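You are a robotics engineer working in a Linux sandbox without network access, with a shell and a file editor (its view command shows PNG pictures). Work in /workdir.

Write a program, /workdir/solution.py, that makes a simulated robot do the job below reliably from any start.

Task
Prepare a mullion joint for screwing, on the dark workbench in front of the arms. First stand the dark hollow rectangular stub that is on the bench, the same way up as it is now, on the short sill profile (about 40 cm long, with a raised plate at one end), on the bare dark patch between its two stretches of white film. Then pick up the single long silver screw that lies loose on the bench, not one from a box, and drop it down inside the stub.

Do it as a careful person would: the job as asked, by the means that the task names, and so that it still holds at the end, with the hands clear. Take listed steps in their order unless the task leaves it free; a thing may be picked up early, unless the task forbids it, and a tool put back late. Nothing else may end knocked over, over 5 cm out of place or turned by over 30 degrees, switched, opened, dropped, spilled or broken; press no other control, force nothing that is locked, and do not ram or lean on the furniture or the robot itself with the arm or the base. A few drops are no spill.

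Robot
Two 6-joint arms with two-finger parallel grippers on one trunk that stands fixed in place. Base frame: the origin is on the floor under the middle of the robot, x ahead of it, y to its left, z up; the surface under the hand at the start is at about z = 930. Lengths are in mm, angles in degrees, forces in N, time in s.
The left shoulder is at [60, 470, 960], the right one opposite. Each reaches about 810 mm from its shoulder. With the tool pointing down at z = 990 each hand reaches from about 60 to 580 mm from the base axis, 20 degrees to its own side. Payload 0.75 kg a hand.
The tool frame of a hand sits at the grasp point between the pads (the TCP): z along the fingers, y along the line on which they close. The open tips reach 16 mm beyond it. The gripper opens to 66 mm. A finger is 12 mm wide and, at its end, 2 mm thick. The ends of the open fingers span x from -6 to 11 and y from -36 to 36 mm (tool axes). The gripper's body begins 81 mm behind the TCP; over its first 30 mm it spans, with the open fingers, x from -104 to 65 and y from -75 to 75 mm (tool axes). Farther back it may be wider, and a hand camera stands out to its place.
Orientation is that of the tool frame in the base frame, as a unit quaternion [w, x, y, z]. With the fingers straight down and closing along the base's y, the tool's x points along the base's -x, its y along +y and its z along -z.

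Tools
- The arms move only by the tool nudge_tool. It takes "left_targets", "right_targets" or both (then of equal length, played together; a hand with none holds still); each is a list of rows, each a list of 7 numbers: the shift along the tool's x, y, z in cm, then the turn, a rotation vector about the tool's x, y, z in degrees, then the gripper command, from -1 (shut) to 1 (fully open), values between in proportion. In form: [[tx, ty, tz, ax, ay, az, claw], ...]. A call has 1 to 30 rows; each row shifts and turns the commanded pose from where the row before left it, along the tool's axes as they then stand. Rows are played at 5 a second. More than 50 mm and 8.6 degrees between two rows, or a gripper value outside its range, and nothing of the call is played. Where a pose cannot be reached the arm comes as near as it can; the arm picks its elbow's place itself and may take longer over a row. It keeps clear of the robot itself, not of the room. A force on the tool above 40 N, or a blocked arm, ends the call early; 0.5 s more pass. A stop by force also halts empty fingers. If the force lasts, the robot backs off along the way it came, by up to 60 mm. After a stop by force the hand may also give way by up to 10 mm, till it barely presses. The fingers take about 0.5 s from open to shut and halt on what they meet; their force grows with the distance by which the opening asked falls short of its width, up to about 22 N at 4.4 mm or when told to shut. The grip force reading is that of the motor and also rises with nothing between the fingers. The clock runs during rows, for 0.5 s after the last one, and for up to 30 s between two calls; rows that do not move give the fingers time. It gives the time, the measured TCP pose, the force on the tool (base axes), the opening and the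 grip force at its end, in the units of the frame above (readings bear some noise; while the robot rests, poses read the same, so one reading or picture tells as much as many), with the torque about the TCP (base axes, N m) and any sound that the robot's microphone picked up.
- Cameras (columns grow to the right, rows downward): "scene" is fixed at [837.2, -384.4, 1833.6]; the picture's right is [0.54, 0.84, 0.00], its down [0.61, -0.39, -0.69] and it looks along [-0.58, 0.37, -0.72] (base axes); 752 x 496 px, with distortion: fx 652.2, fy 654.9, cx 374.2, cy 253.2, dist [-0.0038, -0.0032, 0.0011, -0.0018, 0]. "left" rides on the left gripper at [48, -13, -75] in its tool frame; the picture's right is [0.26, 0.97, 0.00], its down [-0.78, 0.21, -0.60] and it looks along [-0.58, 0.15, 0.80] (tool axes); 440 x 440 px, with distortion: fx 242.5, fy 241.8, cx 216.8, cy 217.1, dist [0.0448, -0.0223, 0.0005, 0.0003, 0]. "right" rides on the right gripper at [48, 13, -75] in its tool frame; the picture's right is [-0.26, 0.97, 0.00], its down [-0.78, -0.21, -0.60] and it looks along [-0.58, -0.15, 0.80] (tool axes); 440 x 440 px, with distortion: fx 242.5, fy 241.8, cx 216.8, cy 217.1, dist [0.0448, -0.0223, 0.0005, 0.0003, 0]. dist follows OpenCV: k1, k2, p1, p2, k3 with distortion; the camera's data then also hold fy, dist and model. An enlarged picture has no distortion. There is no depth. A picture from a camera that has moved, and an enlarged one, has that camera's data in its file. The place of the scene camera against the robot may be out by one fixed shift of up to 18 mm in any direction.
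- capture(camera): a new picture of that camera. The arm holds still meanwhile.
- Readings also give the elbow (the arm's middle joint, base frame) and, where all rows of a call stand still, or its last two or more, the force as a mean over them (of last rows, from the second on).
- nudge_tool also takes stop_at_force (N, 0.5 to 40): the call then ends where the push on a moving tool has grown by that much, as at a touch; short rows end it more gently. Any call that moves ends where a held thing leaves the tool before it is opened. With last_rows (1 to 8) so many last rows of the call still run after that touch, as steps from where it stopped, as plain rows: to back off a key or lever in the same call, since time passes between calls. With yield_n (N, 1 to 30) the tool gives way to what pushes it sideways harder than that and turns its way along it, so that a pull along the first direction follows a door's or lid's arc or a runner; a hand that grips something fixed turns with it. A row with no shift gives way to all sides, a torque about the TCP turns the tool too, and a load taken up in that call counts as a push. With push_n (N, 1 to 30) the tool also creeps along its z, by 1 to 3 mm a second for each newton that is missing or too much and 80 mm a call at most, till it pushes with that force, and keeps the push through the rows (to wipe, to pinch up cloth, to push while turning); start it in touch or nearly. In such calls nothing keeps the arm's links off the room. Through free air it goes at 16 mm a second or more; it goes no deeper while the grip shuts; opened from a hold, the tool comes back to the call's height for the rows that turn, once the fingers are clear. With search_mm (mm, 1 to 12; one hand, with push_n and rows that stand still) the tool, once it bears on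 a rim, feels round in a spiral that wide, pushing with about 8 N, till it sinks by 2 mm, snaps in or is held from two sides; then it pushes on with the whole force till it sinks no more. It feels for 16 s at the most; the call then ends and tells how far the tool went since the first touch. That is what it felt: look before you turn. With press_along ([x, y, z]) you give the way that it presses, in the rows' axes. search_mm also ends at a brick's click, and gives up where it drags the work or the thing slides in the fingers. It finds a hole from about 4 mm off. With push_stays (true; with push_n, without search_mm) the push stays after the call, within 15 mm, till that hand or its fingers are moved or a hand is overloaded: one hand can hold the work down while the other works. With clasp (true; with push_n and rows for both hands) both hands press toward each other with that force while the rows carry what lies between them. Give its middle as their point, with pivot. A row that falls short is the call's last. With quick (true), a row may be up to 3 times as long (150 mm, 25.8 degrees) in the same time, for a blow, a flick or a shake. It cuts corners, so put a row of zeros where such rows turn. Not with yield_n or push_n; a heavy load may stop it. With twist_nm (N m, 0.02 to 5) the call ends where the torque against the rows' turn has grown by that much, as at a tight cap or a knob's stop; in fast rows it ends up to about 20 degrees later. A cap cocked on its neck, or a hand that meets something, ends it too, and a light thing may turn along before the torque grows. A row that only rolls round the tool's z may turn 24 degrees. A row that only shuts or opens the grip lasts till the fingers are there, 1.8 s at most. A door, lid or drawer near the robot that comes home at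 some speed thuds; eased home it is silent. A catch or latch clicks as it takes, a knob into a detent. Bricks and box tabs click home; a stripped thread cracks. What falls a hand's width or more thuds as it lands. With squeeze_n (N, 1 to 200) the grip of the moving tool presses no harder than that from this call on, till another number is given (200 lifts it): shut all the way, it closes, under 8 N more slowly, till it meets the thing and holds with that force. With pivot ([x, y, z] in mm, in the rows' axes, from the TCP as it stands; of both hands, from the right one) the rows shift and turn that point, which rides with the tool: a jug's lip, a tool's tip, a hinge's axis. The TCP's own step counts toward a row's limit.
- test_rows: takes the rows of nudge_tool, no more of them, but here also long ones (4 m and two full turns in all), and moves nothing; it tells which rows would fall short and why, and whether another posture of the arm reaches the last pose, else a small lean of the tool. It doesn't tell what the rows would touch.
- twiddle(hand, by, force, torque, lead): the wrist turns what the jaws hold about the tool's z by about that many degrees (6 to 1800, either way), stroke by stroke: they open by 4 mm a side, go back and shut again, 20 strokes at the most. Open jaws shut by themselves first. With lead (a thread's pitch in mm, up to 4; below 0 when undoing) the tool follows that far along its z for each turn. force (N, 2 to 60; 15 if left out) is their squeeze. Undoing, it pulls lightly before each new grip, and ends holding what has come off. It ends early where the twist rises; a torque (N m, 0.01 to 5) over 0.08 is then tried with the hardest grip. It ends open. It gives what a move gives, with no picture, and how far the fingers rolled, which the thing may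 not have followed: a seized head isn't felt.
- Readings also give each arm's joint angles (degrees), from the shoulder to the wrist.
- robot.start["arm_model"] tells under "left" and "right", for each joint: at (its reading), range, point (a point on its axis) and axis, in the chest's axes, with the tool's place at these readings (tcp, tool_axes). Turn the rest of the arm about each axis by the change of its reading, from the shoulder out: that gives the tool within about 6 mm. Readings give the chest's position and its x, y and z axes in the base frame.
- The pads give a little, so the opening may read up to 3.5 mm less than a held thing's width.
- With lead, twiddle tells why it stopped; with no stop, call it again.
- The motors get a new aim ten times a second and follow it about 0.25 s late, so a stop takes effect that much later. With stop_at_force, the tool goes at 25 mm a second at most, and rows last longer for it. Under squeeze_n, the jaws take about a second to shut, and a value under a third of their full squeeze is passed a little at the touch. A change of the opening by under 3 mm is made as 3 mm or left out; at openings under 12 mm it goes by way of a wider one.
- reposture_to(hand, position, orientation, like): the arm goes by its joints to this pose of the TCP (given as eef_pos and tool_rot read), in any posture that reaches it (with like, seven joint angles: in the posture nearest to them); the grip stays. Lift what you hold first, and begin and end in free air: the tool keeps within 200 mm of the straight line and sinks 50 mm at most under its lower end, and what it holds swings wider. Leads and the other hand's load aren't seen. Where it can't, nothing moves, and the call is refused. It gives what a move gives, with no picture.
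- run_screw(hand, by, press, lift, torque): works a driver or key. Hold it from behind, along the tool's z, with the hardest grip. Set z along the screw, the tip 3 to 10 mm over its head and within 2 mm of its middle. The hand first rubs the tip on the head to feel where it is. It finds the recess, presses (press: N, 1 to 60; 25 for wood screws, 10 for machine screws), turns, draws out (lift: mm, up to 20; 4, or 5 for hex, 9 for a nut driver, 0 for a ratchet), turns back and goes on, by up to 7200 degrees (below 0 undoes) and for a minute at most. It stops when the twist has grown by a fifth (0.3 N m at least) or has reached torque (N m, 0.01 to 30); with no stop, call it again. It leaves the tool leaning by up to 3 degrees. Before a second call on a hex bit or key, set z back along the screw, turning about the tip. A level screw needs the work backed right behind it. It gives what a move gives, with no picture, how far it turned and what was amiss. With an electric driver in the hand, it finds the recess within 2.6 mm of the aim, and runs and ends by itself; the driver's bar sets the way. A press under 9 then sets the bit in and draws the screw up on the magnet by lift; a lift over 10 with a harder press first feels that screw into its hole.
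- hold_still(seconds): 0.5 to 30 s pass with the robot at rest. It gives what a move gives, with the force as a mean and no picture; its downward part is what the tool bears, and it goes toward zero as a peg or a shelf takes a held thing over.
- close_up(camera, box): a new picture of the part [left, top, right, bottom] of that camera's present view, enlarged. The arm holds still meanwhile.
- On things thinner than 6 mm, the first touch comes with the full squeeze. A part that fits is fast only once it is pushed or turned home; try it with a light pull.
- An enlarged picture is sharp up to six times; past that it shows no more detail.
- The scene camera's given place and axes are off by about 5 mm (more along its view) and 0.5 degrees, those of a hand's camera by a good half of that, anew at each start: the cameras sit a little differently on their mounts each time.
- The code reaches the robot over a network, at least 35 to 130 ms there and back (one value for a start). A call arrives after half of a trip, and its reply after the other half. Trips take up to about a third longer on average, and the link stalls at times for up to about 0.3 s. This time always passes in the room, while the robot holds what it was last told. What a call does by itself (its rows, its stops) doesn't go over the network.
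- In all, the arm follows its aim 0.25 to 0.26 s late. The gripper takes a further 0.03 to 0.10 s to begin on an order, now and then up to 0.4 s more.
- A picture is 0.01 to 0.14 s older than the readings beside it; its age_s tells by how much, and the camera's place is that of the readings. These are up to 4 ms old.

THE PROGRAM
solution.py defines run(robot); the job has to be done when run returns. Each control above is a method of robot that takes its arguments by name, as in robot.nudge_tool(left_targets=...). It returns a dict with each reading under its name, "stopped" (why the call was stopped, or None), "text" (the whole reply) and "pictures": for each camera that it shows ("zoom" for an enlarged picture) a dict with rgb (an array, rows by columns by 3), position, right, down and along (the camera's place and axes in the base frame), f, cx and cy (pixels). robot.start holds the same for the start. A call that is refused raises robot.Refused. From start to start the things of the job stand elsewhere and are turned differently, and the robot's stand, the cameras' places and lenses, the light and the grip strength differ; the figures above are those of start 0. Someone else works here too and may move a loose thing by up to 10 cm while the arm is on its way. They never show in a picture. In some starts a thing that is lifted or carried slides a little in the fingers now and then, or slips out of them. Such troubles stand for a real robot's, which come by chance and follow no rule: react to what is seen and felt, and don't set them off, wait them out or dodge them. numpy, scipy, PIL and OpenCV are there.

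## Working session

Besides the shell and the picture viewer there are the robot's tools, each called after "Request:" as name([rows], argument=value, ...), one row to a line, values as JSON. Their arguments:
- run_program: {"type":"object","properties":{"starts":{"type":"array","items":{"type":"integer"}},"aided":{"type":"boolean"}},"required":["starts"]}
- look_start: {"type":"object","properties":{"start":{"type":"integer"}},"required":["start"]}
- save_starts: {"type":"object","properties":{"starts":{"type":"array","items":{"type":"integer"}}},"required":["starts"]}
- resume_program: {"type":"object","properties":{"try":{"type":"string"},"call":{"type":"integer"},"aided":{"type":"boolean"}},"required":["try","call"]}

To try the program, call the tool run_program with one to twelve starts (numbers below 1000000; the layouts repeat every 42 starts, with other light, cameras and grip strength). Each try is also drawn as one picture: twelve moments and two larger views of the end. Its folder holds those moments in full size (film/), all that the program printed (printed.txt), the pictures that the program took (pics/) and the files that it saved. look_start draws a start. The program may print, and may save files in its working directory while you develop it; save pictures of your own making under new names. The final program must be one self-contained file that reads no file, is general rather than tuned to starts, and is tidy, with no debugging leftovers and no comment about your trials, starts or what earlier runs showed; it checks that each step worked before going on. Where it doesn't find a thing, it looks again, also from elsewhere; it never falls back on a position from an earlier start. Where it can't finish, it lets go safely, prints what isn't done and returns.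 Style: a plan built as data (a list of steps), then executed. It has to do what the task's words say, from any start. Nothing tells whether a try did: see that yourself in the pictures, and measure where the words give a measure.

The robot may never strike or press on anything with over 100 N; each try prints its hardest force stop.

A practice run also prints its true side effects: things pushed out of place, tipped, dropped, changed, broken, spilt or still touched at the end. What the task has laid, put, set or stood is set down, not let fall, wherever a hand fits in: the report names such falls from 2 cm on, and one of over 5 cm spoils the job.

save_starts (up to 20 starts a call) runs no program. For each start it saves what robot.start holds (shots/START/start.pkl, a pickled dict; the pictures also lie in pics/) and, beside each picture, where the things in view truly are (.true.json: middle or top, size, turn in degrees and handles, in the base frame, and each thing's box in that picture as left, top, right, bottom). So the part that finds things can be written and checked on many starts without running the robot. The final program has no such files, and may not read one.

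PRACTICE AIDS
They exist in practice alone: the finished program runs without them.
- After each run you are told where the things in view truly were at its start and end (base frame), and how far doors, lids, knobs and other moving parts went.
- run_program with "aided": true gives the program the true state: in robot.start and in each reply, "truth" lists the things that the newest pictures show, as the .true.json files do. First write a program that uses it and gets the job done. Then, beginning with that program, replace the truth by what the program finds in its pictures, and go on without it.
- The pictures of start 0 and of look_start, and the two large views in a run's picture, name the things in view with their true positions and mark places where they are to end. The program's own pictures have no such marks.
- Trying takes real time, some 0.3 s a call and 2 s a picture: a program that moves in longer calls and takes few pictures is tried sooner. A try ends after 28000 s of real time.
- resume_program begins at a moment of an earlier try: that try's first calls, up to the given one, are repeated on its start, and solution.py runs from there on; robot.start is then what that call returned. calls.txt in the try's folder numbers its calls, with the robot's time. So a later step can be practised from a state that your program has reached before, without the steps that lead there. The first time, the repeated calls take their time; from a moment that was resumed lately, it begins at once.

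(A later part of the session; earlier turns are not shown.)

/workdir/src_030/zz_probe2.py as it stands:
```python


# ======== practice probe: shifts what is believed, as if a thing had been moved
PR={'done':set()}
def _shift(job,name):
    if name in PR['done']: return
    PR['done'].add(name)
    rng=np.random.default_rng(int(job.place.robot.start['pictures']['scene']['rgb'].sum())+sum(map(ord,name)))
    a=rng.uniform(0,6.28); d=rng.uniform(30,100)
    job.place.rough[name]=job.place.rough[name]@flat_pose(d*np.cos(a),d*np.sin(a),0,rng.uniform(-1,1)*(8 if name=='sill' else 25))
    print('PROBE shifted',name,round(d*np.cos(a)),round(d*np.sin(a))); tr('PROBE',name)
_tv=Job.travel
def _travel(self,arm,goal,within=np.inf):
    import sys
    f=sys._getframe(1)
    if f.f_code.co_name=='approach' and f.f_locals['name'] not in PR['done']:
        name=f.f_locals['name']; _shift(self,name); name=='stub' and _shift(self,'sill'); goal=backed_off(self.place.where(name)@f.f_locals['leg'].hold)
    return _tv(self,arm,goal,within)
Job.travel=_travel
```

Request:
run_program(starts=[253,254,258,264,276,288])

```text
start 253: the program ran to its end; ended at 402 s after 314 calls; force stops 0; side effects: none; picture: runs/031_start253/film.png
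truly, at the start (base frame, mm): grey mullion stub middle [392.0, 305.0, 955.0], turned 10.0 degrees; sill profile top top [550.0, 240.0, 975.0], turned 180.0 degrees; long screw middle [414.0, 65.0, 934.0], turned 79.0 degrees; black-topped battery middle [575.0, -473.0, 953.0], turned -95.0 degrees; sill end channel middle [548.0, 354.0, 959.0], slid to 9.0 (shut 0.0, open 20.0); scrap tin middle [560.0, -330.0, 960.0], turned -180.0 degrees; aluminium scrap middle [560.0, -349.0, 939.0], turned -90.0 degrees; aluminium scrap middle [560.0, -330.0, 939.0], turned -90.0 degrees; aluminium scrap middle [560.0, -311.0, 939.0], turned -90.0 degrees; battery charger plug middle [690.0, -637.0, 1060.0], turned -180.0 degrees; grey air screwdriver direction switch middle [560.0, -190.0, 953.0], slid to 0.0 (shut 0.0, open 12.0); short sill profile middle [550.0, 150.0, 952.0], turned 180.0 degrees; second connector screw middle [630.0, 500.0, 959.0], turned to 1800.0 degrees (shut 0.0, open 1800.0); second connector far cheek middle [630.0, 481.0, 947.0], slid to 3.2 (shut 0.0, open 3.0); mullion connector middle [630.0, 500.0, 945.0], turned 180.0 degrees; second connector near cheek middle [630.0, 519.0, 947.0], slid to 3.2 (shut 0.0, open 3.0)
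truly, at the end (base frame, mm): grey mullion stub middle [392.0, 305.0, 955.0], turned 10.0 degrees; sill profile top top [550.0, 240.0, 975.0], turned 180.0 degrees; long screw middle [420.0, 52.0, 934.0], turned 77.0 degrees; front sill screw middle [550.0, 50.0, 964.0], turned 180.0 degrees; rear sill screw middle [550.0, -10.0, 964.0], turned 180.0 degrees; short sill profile middle [550.0, 150.0, 952.0], turned 180.0 degrees; grey air screwdriver spindle middle [585.0, -69.0, 951.0], turned to 0.0 degrees (shut 0.0, open 360.0); grey air screwdriver direction switch middle [560.0, -190.0, 953.0], slid to 0.0 (shut 0.0, open 12.0); grey air screwdriver trigger middle [624.0, -156.0, 950.0], slid to -0.0 (shut 0.0, open 6.0); grey air screwdriver middle [673.0, -159.0, 947.0], turned 90.0 degrees; sill end channel middle [548.0, 354.0, 959.0], slid to 9.0 (shut 0.0, open 20.0); black-topped battery middle [575.0, -473.0, 953.0], turned -95.0 degrees; scrap tin middle [560.0, -330.0, 960.0], turned -180.0 degrees; aluminium scrap middle [560.0, -349.0, 939.0], turned -90.0 degrees; aluminium scrap middle [560.0, -330.0, 939.0], turned -90.0 degrees; aluminium scrap middle [560.0, -311.0, 939.0], turned -90.0 degrees
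truly, parts that move: sill end channel slides from 0 (shut) to 20 (open) mm: 9 at the start, 9 to 9 on the way, 9 at the end; grey air screwdriver direction switch slides from 0 (shut) to 12 (open) mm: 0 at the start, 0 to 0 on the way, 0 at the end; second connector screw turns from 0 (shut) to 1800 (open) degrees: 1800 at the start, 1800 to 1800 on the way, 1800 at the end; second connector far cheek slides from 0 (shut) to 3 (open) mm: 3.2 at the start, 3.2 to 3.2 on the way, 3.2 at the end; second connector near cheek slides from 0 (shut) to 3 (open) mm: 3.2 at the start, 3.2 to 3.2 on the way, 3.2 at the end; grey air screwdriver spindle turns from 0 (shut) to 360 (open) degrees: 0 at the start, 0 to 0 on the way, 0 at the end; grey air screwdriver trigger slides from 0 (shut) to 6 (open) mm: -0 at the start, -0 to -0 on the way, -0 at the end

start 254: the program ran to its end; ended at 315 s after 287 calls; force stops 0; side effects: none; picture: runs/031_start254/film.png
truly, at the start (base frame, mm): grey mullion stub middle [306.0, 92.0, 955.0], turned -41.0 degrees; sill profile top top [550.0, 40.0, 975.0], turned 180.0 degrees; long screw middle [394.0, -137.0, 934.0], turned 20.0 degrees; grey mullion stub bore top [303.0, 94.0, 930.0], turned -41.0 degrees; front sill screw middle [550.0, -150.0, 964.0], turned 180.0 degrees; sill end channel middle [548.0, 153.0, 959.0], slid to 9.0 (shut 0.0, open 20.0); rear sill screw middle [550.0, -210.0, 964.0], turned 180.0 degrees; short sill profile middle [550.0, -50.0, 952.0], turned 180.0 degrees; grey air screwdriver spindle middle [585.0, -269.0, 951.0], turned to 0.0 degrees (shut 0.0, open 360.0)
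truly, at the end (base frame, mm): grey mullion stub middle [306.0, 92.0, 955.0], turned -41.0 degrees; sill profile top top [550.0, 40.0, 975.0], turned 180.0 degrees; long screw middle [413.0, -127.0, 934.0], turned 19.0 degrees; grey mullion stub bore top [303.0, 94.0, 930.0], turned -41.0 degrees; front sill screw middle [550.0, -150.0, 964.0], turned 180.0 degrees; short sill profile middle [550.0, -50.0, 952.0], turned 180.0 degrees; grey air screwdriver middle [673.0, -359.0, 947.0], turned 90.0 degrees; sill end channel middle [548.0, 153.0, 959.0], slid to 9.0 (shut 0.0, open 20.0); hand screwdriver middle [645.0, 449.0, 945.0], turned -12.0 degrees; second connector near cheek middle [630.0, 318.0, 947.0], slid to 3.2 (shut 0.0, open 3.0); second connector screw middle [630.0, 300.0, 959.0], turned to 1800.0 degrees (shut 0.0, open 1800.0); mullion connector middle [630.0, 300.0, 945.0], turned 180.0 degrees; second connector far cheek middle [630.0, 281.0, 947.0], slid to 3.2 (shut 0.0, open 3.0)
truly, parts that move: sill end channel slides from 0 (shut) to 20 (open) mm: 9 at the start, 9 to 9 on the way, 9 at the end; grey air screwdriver spindle turns from 0 (shut) to 360 (open) degrees: 0 at the start, 0 to 0 on the way, 0 at the end; second connector near cheek slides from 0 (shut) to 3 (open) mm: 3.2 at the start, 3.2 to 3.2 on the way, 3.2 at the end; second connector screw turns from 0 (shut) to 1800 (open) degrees: 1800 at the start, 1800 to 1800 on the way, 1800 at the end; second connector far cheek slides from 0 (shut) to 3 (open) mm: 3.2 at the start, 3.2 to 3.2 on the way, 3.2 at the end; grey air screwdriver trigger slides from 0 (shut) to 6 (open) mm: -0 at the start, -0 to -0 on the way, -0 at the end; spray bottle trigger turns from 0 (shut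) to 20 (open) degrees: -0 at the start, -0 to -0 on the way, -0 at the end; grey air screwdriver direction switch slides from 0 (shut) to 12 (open) mm: 0 at the start, 0 to 0 on the way, 0 at the end

start 258: the program ran to its end; ended at 345 s after 287 calls; force stops 0; side effects: none; picture: runs/031_start258/film.png
truly, at the start (base frame, mm): grey mullion stub middle [409.0, 99.0, 955.0], turned -29.0 degrees; sill profile top top [550.0, 190.0, 975.0], turned 180.0 degrees; long screw middle [413.0, -20.0, 934.0], turned 82.0 degrees; grey mullion stub bore top [406.0, 101.0, 930.0], turned -29.0 degrees; short sill profile middle [550.0, 100.0, 952.0], turned 180.0 degrees; scrap tin middle [560.0, -380.0, 960.0], turned -180.0 degrees; sill end channel middle [548.0, 304.0, 959.0], slid to 9.0 (shut 0.0, open 20.0); black-topped battery middle [575.0, -523.0, 953.0], turned -95.0 degrees; aluminium scrap middle [560.0, -399.0, 939.0], turned -90.0 degrees; aluminium scrap middle [560.0, -380.0, 939.0], turned -90.0 degrees; front sill screw middle [550.0, 0.0, 964.0], turned 180.0 degrees; rear sill screw middle [550.0, -60.0, 964.0], turned 180.0 degrees; grey air screwdriver direction switch middle [560.0, -240.0, 953.0], slid to 0.0 (shut 0.0, open 12.0)
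truly, at the end (base frame, mm): grey mullion stub middle [409.0, 99.0, 955.0], turned -29.0 degrees; sill profile top top [550.0, 190.0, 975.0], turned 180.0 degrees; long screw middle [419.0, -9.0, 934.0], turned 73.0 degrees; grey mullion stub bore top [406.0, 101.0, 930.0], turned -29.0 degrees; front sill screw middle [550.0, 0.0, 964.0], turned 180.0 degrees; rear sill screw middle [550.0, -60.0, 964.0], turned 180.0 degrees; short sill profile middle [550.0, 100.0, 952.0], turned 180.0 degrees; grey air screwdriver spindle middle [585.0, -119.0, 951.0], turned to 0.0 degrees (shut 0.0, open 360.0); grey air screwdriver direction switch middle [560.0, -240.0, 953.0], slid to 0.0 (shut 0.0, open 12.0); grey air screwdriver middle [673.0, -209.0, 947.0], turned 90.0 degrees; grey air screwdriver trigger middle [624.0, -206.0, 950.0], slid to -0.0 (shut 0.0, open 6.0); sill end channel middle [548.0, 304.0, 959.0], slid to 9.0 (shut 0.0, open 20.0); scrap tin middle [560.0, -380.0, 960.0], turned -180.0 degrees; aluminium scrap middle [560.0, -380.0, 939.0], turned -90.0 degrees; hand screwdriver middle [645.0, 599.0, 945.0], turned -12.0 degrees; second connector far cheek middle [630.0, 431.0, 947.0], slid to 3.2 (shut 0.0, open 3.0)
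truly, parts that move: sill end channel slides from 0 (shut) to 20 (open) mm: 9 at the start, 9 to 9 on the way, 9 at the end; grey air screwdriver direction switch slides from 0 (shut) to 12 (open) mm: 0 at the start, 0 to 0 on the way, 0 at the end; second connector far cheek slides from 0 (shut) to 3 (open) mm: 3.2 at the start, 3.2 to 3.2 on the way, 3.2 at the end; grey air screwdriver spindle turns from 0 (shut) to 360 (open) degrees: 0 at the start, 0 to 0 on the way, 0 at the end; grey air screwdriver trigger slides from 0 (shut) to 6 (open) mm: -0 at the start, -0 to -0 on the way, -0 at the end

start 264: the program ran to its end; ended at 367 s after 313 calls; force stops 0; side effects: none; picture: runs/031_start264/film.png
truly, at the start (base frame, mm): grey mullion stub middle [315.0, 138.0, 955.0], turned 6.0 degrees; sill profile top top [550.0, 190.0, 975.0], turned 180.0 degrees; long screw middle [410.0, 13.0, 934.0], turned 55.0 degrees; grey mullion stub bore top [311.0, 138.0, 930.0], turned 6.0 degrees; scrap tin middle [560.0, -380.0, 960.0], turned -180.0 degrees; sill end channel middle [548.0, 304.0, 959.0], slid to 9.0 (shut 0.0, open 20.0); black-topped battery middle [575.0, -523.0, 953.0], turned -95.0 degrees; aluminium scrap middle [560.0, -399.0, 939.0], turned -90.0 degrees; aluminium scrap middle [560.0, -380.0, 939.0], turned -90.0 degrees; aluminium scrap middle [560.0, -361.0, 939.0], turned -90.0 degrees; short sill profile middle [550.0, 100.0, 952.0], turned 180.0 degrees; front sill screw middle [550.0, 0.0, 964.0], turned 180.0 degrees; grey air screwdriver direction switch middle [560.0, -240.0, 953.0], slid to 0.0 (shut 0.0, open 12.0); rear sill screw middle [550.0, -60.0, 964.0], turned 180.0 degrees; grey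 air screwdriver middle [673.0, -209.0, 947.0], turned 90.0 degrees
truly, at the end (base frame, mm): grey mullion stub middle [315.0, 138.0, 955.0], turned 6.0 degrees; sill profile top top [550.0, 190.0, 975.0], turned 180.0 degrees; long screw middle [421.0, 28.0, 933.0], turned 48.0 degrees; front sill screw middle [550.0, 0.0, 964.0], turned 180.0 degrees; short sill profile middle [550.0, 100.0, 952.0], turned 180.0 degrees; rear sill screw middle [550.0, -60.0, 964.0], turned 180.0 degrees; grey air screwdriver spindle middle [585.0, -119.0, 951.0], turned to 0.0 degrees (shut 0.0, open 360.0); sill end channel middle [548.0, 304.0, 959.0], slid to 9.0 (shut 0.0, open 20.0); grey air screwdriver direction switch middle [560.0, -240.0, 953.0], slid to 0.0 (shut 0.0, open 12.0); grey air screwdriver trigger middle [624.0, -206.0, 950.0], slid to -0.0 (shut 0.0, open 6.0); grey air screwdriver middle [673.0, -209.0, 947.0], turned 90.0 degrees; scrap tin middle [560.0, -380.0, 960.0], turned -180.0 degrees; aluminium scrap middle [560.0, -399.0, 939.0], turned -90.0 degrees; black-topped battery middle [575.0, -523.0, 953.0], turned -95.0 degrees; aluminium scrap middle [560.0, -380.0, 939.0], turned -90.0 degrees; aluminium scrap middle [560.0, -361.0, 939.0], turned -90.0 degrees
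truly, parts that move: sill end channel slides from 0 (shut) to 20 (open) mm: 9 at the start, 9 to 9 on the way, 9 at the end; grey air screwdriver direction switch slides from 0 (shut) to 12 (open) mm: 0 at the start, 0 to 0 on the way, 0 at the end; second connector screw turns from 0 (shut) to 1800 (open) degrees: 1800 at the start, 1800 to 1800 on the way, 1800 at the end; second connector near cheek slides from 0 (shut) to 3 (open) mm: 3.2 at the start, 3.2 to 3.2 on the way, 3.2 at the end; second connector far cheek slides from 0 (shut) to 3 (open) mm: 3.2 at the start, 3.2 to 3.2 on the way, 3.2 at the end; grey air screwdriver spindle turns from 0 (shut) to 360 (open) degrees: 0 at the start, 0 to 0 on the way, 0 at the end; grey air screwdriver trigger slides from 0 (shut) to 6 (open) mm: -0 at the start, -0 to -0 on the way, -0 at the end

start 276: the program ran to its end; ended at 418 s after 308 calls; force stops 0; side effects: none; picture: runs/031_start276/film.png
truly, at the start (base frame, mm): grey mullion stub middle [348.0, 143.0, 955.0], turned 54.0 degrees; sill profile top top [550.0, 240.0, 975.0], turned 180.0 degrees; long screw middle [398.0, 47.0, 934.0], turned 40.0 degrees; grey mullion stub bore top [346.0, 140.0, 930.0], turned 54.0 degrees; sill end channel middle [548.0, 354.0, 959.0], slid to 9.0 (shut 0.0, open 20.0); black-topped battery middle [575.0, -473.0, 953.0], turned -95.0 degrees; short sill profile middle [550.0, 150.0, 952.0], turned 180.0 degrees; scrap tin middle [560.0, -330.0, 960.0], turned -180.0 degrees; front sill screw middle [550.0, 50.0, 964.0], turned 180.0 degrees; rear sill screw middle [550.0, -10.0, 964.0], turned 180.0 degrees; battery charger plug middle [690.0, -637.0, 1060.0], turned -180.0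 degrees; second connector far cheek middle [630.0, 481.0, 947.0], slid to 3.2 (shut 0.0, open 3.0); second connector screw middle [630.0, 500.0, 959.0], turned to 1800.0 degrees (shut 0.0, open 1800.0); mullion connector middle [630.0, 500.0, 945.0], turned 180.0 degrees
truly, at the end (base frame, mm): grey mullion stub middle [348.0, 143.0, 955.0], turned 54.0 degrees; sill profile top top [550.0, 240.0, 975.0], turned 180.0 degrees; long screw middle [416.0, 45.0, 934.0], turned 37.0 degrees; grey mullion stub bore top [346.0, 140.0, 930.0], turned 54.0 degrees; front sill screw middle [550.0, 50.0, 964.0], turned 180.0 degrees; rear sill screw middle [550.0, -10.0, 964.0], turned 180.0 degrees; short sill profile middle [550.0, 150.0, 952.0], turned 180.0 degrees; grey air screwdriver spindle middle [585.0, -69.0, 951.0], turned to 0.0 degrees (shut 0.0, open 360.0); grey air screwdriver middle [673.0, -159.0, 947.0], turned 90.0 degrees; sill end channel middle [548.0, 354.0, 959.0], slid to 9.0 (shut 0.0, open 20.0); black-topped battery middle [575.0, -473.0, 953.0], turned -95.0 degrees; scrap tin middle [560.0, -330.0, 960.0], turned -180.0 degrees; battery charger plug middle [690.0, -637.0, 1060.0], turned -180.0 degrees
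truly, parts that move: sill end channel slides from 0 (shut) to 20 (open) mm: 9 at the start, 9 to 9 on the way, 9 at the end; second connector far cheek slides from 0 (shut) to 3 (open) mm: 3.2 at the start, 3.2 to 3.2 on the way, 3.2 at the end; second connector screw turns from 0 (shut) to 1800 (open) degrees: 1800 at the start, 1800 to 1800 on the way, 1800 at the end; second connector near cheek slides from 0 (shut) to 3 (open) mm: 3.2 at the start, 3.2 to 3.2 on the way, 3.2 at the end; grey air screwdriver spindle turns from 0 (shut) to 360 (open) degrees: 0 at the start, 0 to 0 on the way, 0 at the end; spray bottle trigger turns from 0 (shut) to 20 (open) degrees: -0 at the start, -0 to -0 on the way, -0 at the end; grey air screwdriver trigger slides from 0 (shut) to 6 (open) mm: -0 at the start, -0 to -0 on the way, -0 at the end; grey air screwdriver direction switch slides from 0 (shut) to 12 (open) mm: 0 at the start, 0 to 0 on the way, 0 at the end

start 288: the program ran to its end; ended at 328 s after 319 calls; force stops 0; side effects: none; picture: runs/031_start288/film.png
truly, at the start (base frame, mm): grey mullion stub middle [420.0, 311.0, 955.0], turned 101.0 degrees; sill profile top top [550.0, 240.0, 975.0], turned 180.0 degrees; long screw middle [407.0, 59.0, 934.0], turned 129.0 degrees; grey mullion stub bore top [421.0, 307.0, 930.0], turned 101.0 degrees; sill end channel middle [548.0, 354.0, 959.0], slid to 9.0 (shut 0.0, open 20.0); black-topped battery middle [575.0, -473.0, 953.0], turned -95.0 degrees; scrap tin middle [560.0, -330.0, 960.0], turned -180.0 degrees; aluminium scrap middle [560.0, -349.0, 939.0], turned -90.0 degrees; short sill profile middle [550.0, 150.0, 952.0], turned 180.0 degrees; front sill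 screw middle [550.0, 50.0, 964.0], turned 180.0 degrees; battery charger plug middle [690.0, -637.0, 1060.0], turned -180.0 degrees; grey air screwdriver direction switch middle [560.0, -190.0, 953.0], slid to 0.0 (shut 0.0, open 12.0); second connector far cheek middle [630.0, 481.0, 947.0], slid to 3.2 (shut 0.0, open 3.0); second connector screw middle [630.0, 500.0, 959.0], turned to 1800.0 degrees (shut 0.0, open 1800.0)
truly, at the end (base frame, mm): grey mullion stub middle [420.0, 311.0, 955.0], turned 101.0 degrees; sill profile top top [550.0, 240.0, 975.0], turned 180.0 degrees; long screw middle [410.0, 45.0, 934.0], turned 133.0 degrees; grey mullion stub bore top [421.0, 307.0, 930.0], turned 101.0 degrees; front sill screw middle [550.0, 50.0, 964.0], turned 180.0 degrees; rear sill screw middle [550.0, -10.0, 964.0], turned 180.0 degrees; short sill profile middle [550.0, 150.0, 952.0], turned 180.0 degrees; grey air screwdriver spindle middle [585.0, -69.0, 951.0], turned to 0.0 degrees (shut 0.0, open 360.0); grey air screwdriver direction switch middle [560.0, -190.0, 953.0], slid to 0.0 (shut 0.0, open 12.0); grey air screwdriver trigger middle [624.0, -156.0, 950.0], slid to -0.0 (shut 0.0, open 6.0); grey air screwdriver middle [673.0, -159.0, 947.0], turned 90.0 degrees; sill end channel middle [548.0, 354.0, 959.0], slid to 9.0 (shut 0.0, open 20.0); black-topped battery middle [575.0, -473.0, 953.0], turned -95.0 degrees; scrap tin middle [560.0, -330.0, 960.0], turned -180.0 degrees; aluminium scrap middle [560.0, -349.0, 939.0], turned -90.0 degrees; battery charger plug middle [690.0, -637.0, 1060.0], turned -180.0 degrees
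truly, parts that move: sill end channel slides from 0 (shut) to 20 (open) mm: 9 at the start, 9 to 9 on the way, 9 at the end; grey air screwdriver direction switch slides from 0 (shut) to 12 (open) mm: 0 at the start, 0 to 0 on the way, 0 at the end; second connector far cheek slides from 0 (shut) to 3 (open) mm: 3.2 at the start, 3.2 to 3.2 on the way, 3.2 at the end; second connector screw turns from 0 (shut) to 1800 (open) degrees: 1800 at the start, 1800 to 1800 on the way, 1800 at the end; second connector near cheek slides from 0 (shut) to 3 (open) mm: 3.2 at the start, 3.2 to 3.2 on the way, 3.2 at the end; grey air screwdriver spindle turns from 0 (shut) to 360 (open) degrees: 0 at the start, 0 to 0 on the way, 0 at the end; grey air screwdriver trigger slides from 0 (shut) to 6 (open) mm: -0 at the start, -0 to -0 on the way, -0 at the end; spray bottle trigger turns from 0 (shut) to 20 (open) degrees: -0 at the start, -0 to -0 on the way, -0 at the end
```

```bash
cd /workdir && ls -d runs/03* | tail -7 && grep -h RESULT runs/031_*/trace.txt | awk '{k=$4" "$5" "$6; $1=$2=$3=$4=$5=$6=""; a[k]=a[k]" |"$0} END{for(k in a) print k":"a[k]}' | sed 's/  */ /g' | sort -k1,1n -k3,3n -k2,2n
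```

```text
runs/030_start244
runs/031_start253
runs/031_start254
runs/031_start258
runs/031_start264
runs/031_start276
runs/031_start288
-12 10 -8: | FAIL the screw is not in the fingers
-12 20 -8: | ok 2.7 | ok 2.8
-12 30 -8: | ok 2.7 | ok 2.8 | ok 2.8
-12 40 -8: | ok 2.9 | ok 2.9
-12 50 -8: | ok 2.9
-12 10 8: | ok 2.7 | ok 2.9
-12 20 8: | ok 2.8 | ok 2.8
-12 30 8: | ok 2.7 | ok 2.8
-12 40 8: | ok 2.9
0 10 -8: | ok 2.8 | ok 2.9
0 20 -8: | ok 2.9
0 30 -8: | ok 2.7
0 40 -8: | ok 2.7 | ok 2.8 | ok 2.9
0 50 -8: | ok 2.7 | ok 2.7
0 10 8: | ok 2.7 | ok 2.9
0 20 8: | ok 2.7 | ok 2.8 | ok 2.9 | ok 4.2
0 30 8: | ok 2.7 | ok 2.7 | ok 2.8
0 40 8: | ok 2.8
0 50 8: | ok 2.7
12 10 -8: | ok 2.7
12 20 -8: | ok 2.7 | ok 2.9
12 30 -8: | ok 2.7 | ok 2.8 | ok 2.9
12 40 -8: | ok 2.9 | ok 2.8 | ok 2.9
12 50 -8: | ok 2.8
12 10 8: | ok 2.7 | ok 2.7 | ok 2.8 | ok 4.2
12 20 8: | ok 2.7 | ok 2.8 | ok 2.9 | ok 2.8
12 30 8: | ok 2.8
12 40 8: | ok 2.7 | ok 2.9 | ok 2.8
12 50 8: | ok 2.9 | ok 2.9
```

```bash
cd /workdir && cat mk.sh && ./mk.sh && wc -l solution.py src/*.py && cat s.sh && cat ok.py | head -60
```

```text
#!/bin/bash
cd /workdir
cat src/[a-h]_*.py > solution.py
[ "$1" != final ] && cat src/z_trace.py >> solution.py
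[ "$1" = probe ] && cat src/zz_probe.py >> solution.py
[ "$1" = probe2 ] && cat src/zz_probe2.py >> solution.py
[ "$1" = probe3 ] && cat src/zz_probe3.py >> solution.py
[ "$1" = probe4 ] && cat src/zz_probe4.py >> solution.py
python -c "import ast;ast.parse(open('solution.py').read())"; python -m pyflakes solution.py 2>/dev/null | head
wc -l solution.py
1592 solution.py
  1592 solution.py
    77 src/a_base.py
   173 src/b_view.py
   231 src/c_find.py
   145 src/d_kin.py
   173 src/e_arm.py
   215 src/f_world.py
   151 src/g_plan.py
   338 src/h_job.py
    89 src/z_trace.py
    24 src/zz_probe.py
    19 src/zz_probe2.py
    23 src/zz_probe3.py
  3250 total
#!/bin/bash
# short summary of a run's trace
for d in "$@"; do echo "== $d $(python f.py $d | cut -d' ' -f2-) touch: $(grep -o 'touched at .*' $d/trace.txt | cut -d' ' -f3 | tr '\n' ' ') nosight $(grep -c nosight $d/trace.txt)";  grep -E 'STOPPED|RECOVER|Trace|Error' $d/trace.txt | cut -c1-110; done
import sys,pickle,glob,re
import numpy as np
# verdict from the truth in an aided log
for d in sys.argv[1:]:
    L=pickle.load(open(d+'/log.pkl','rb')); T={}
    for k,kw,r in L:
        for t in r.get('truth') or []: T[t['name']]=t
    st,sc,z=T['grey mullion stub'],T['long screw'],T['sill profile top']['top']
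    tr=open(d+'/trace.txt').read()
    print(d[5:],'stub',np.subtract(st['centre'],z).tolist(),'yaw',st['yaw'],'tilt',st['tilt'],'screw',np.subtract(sc['centre'],st['centre']).tolist(),'touch',' '.join(re.findall(r'touched at (\S+)',tr)),'rec',tr.count('RECOVER'),'t',L[-1][2]['time_s'])
```

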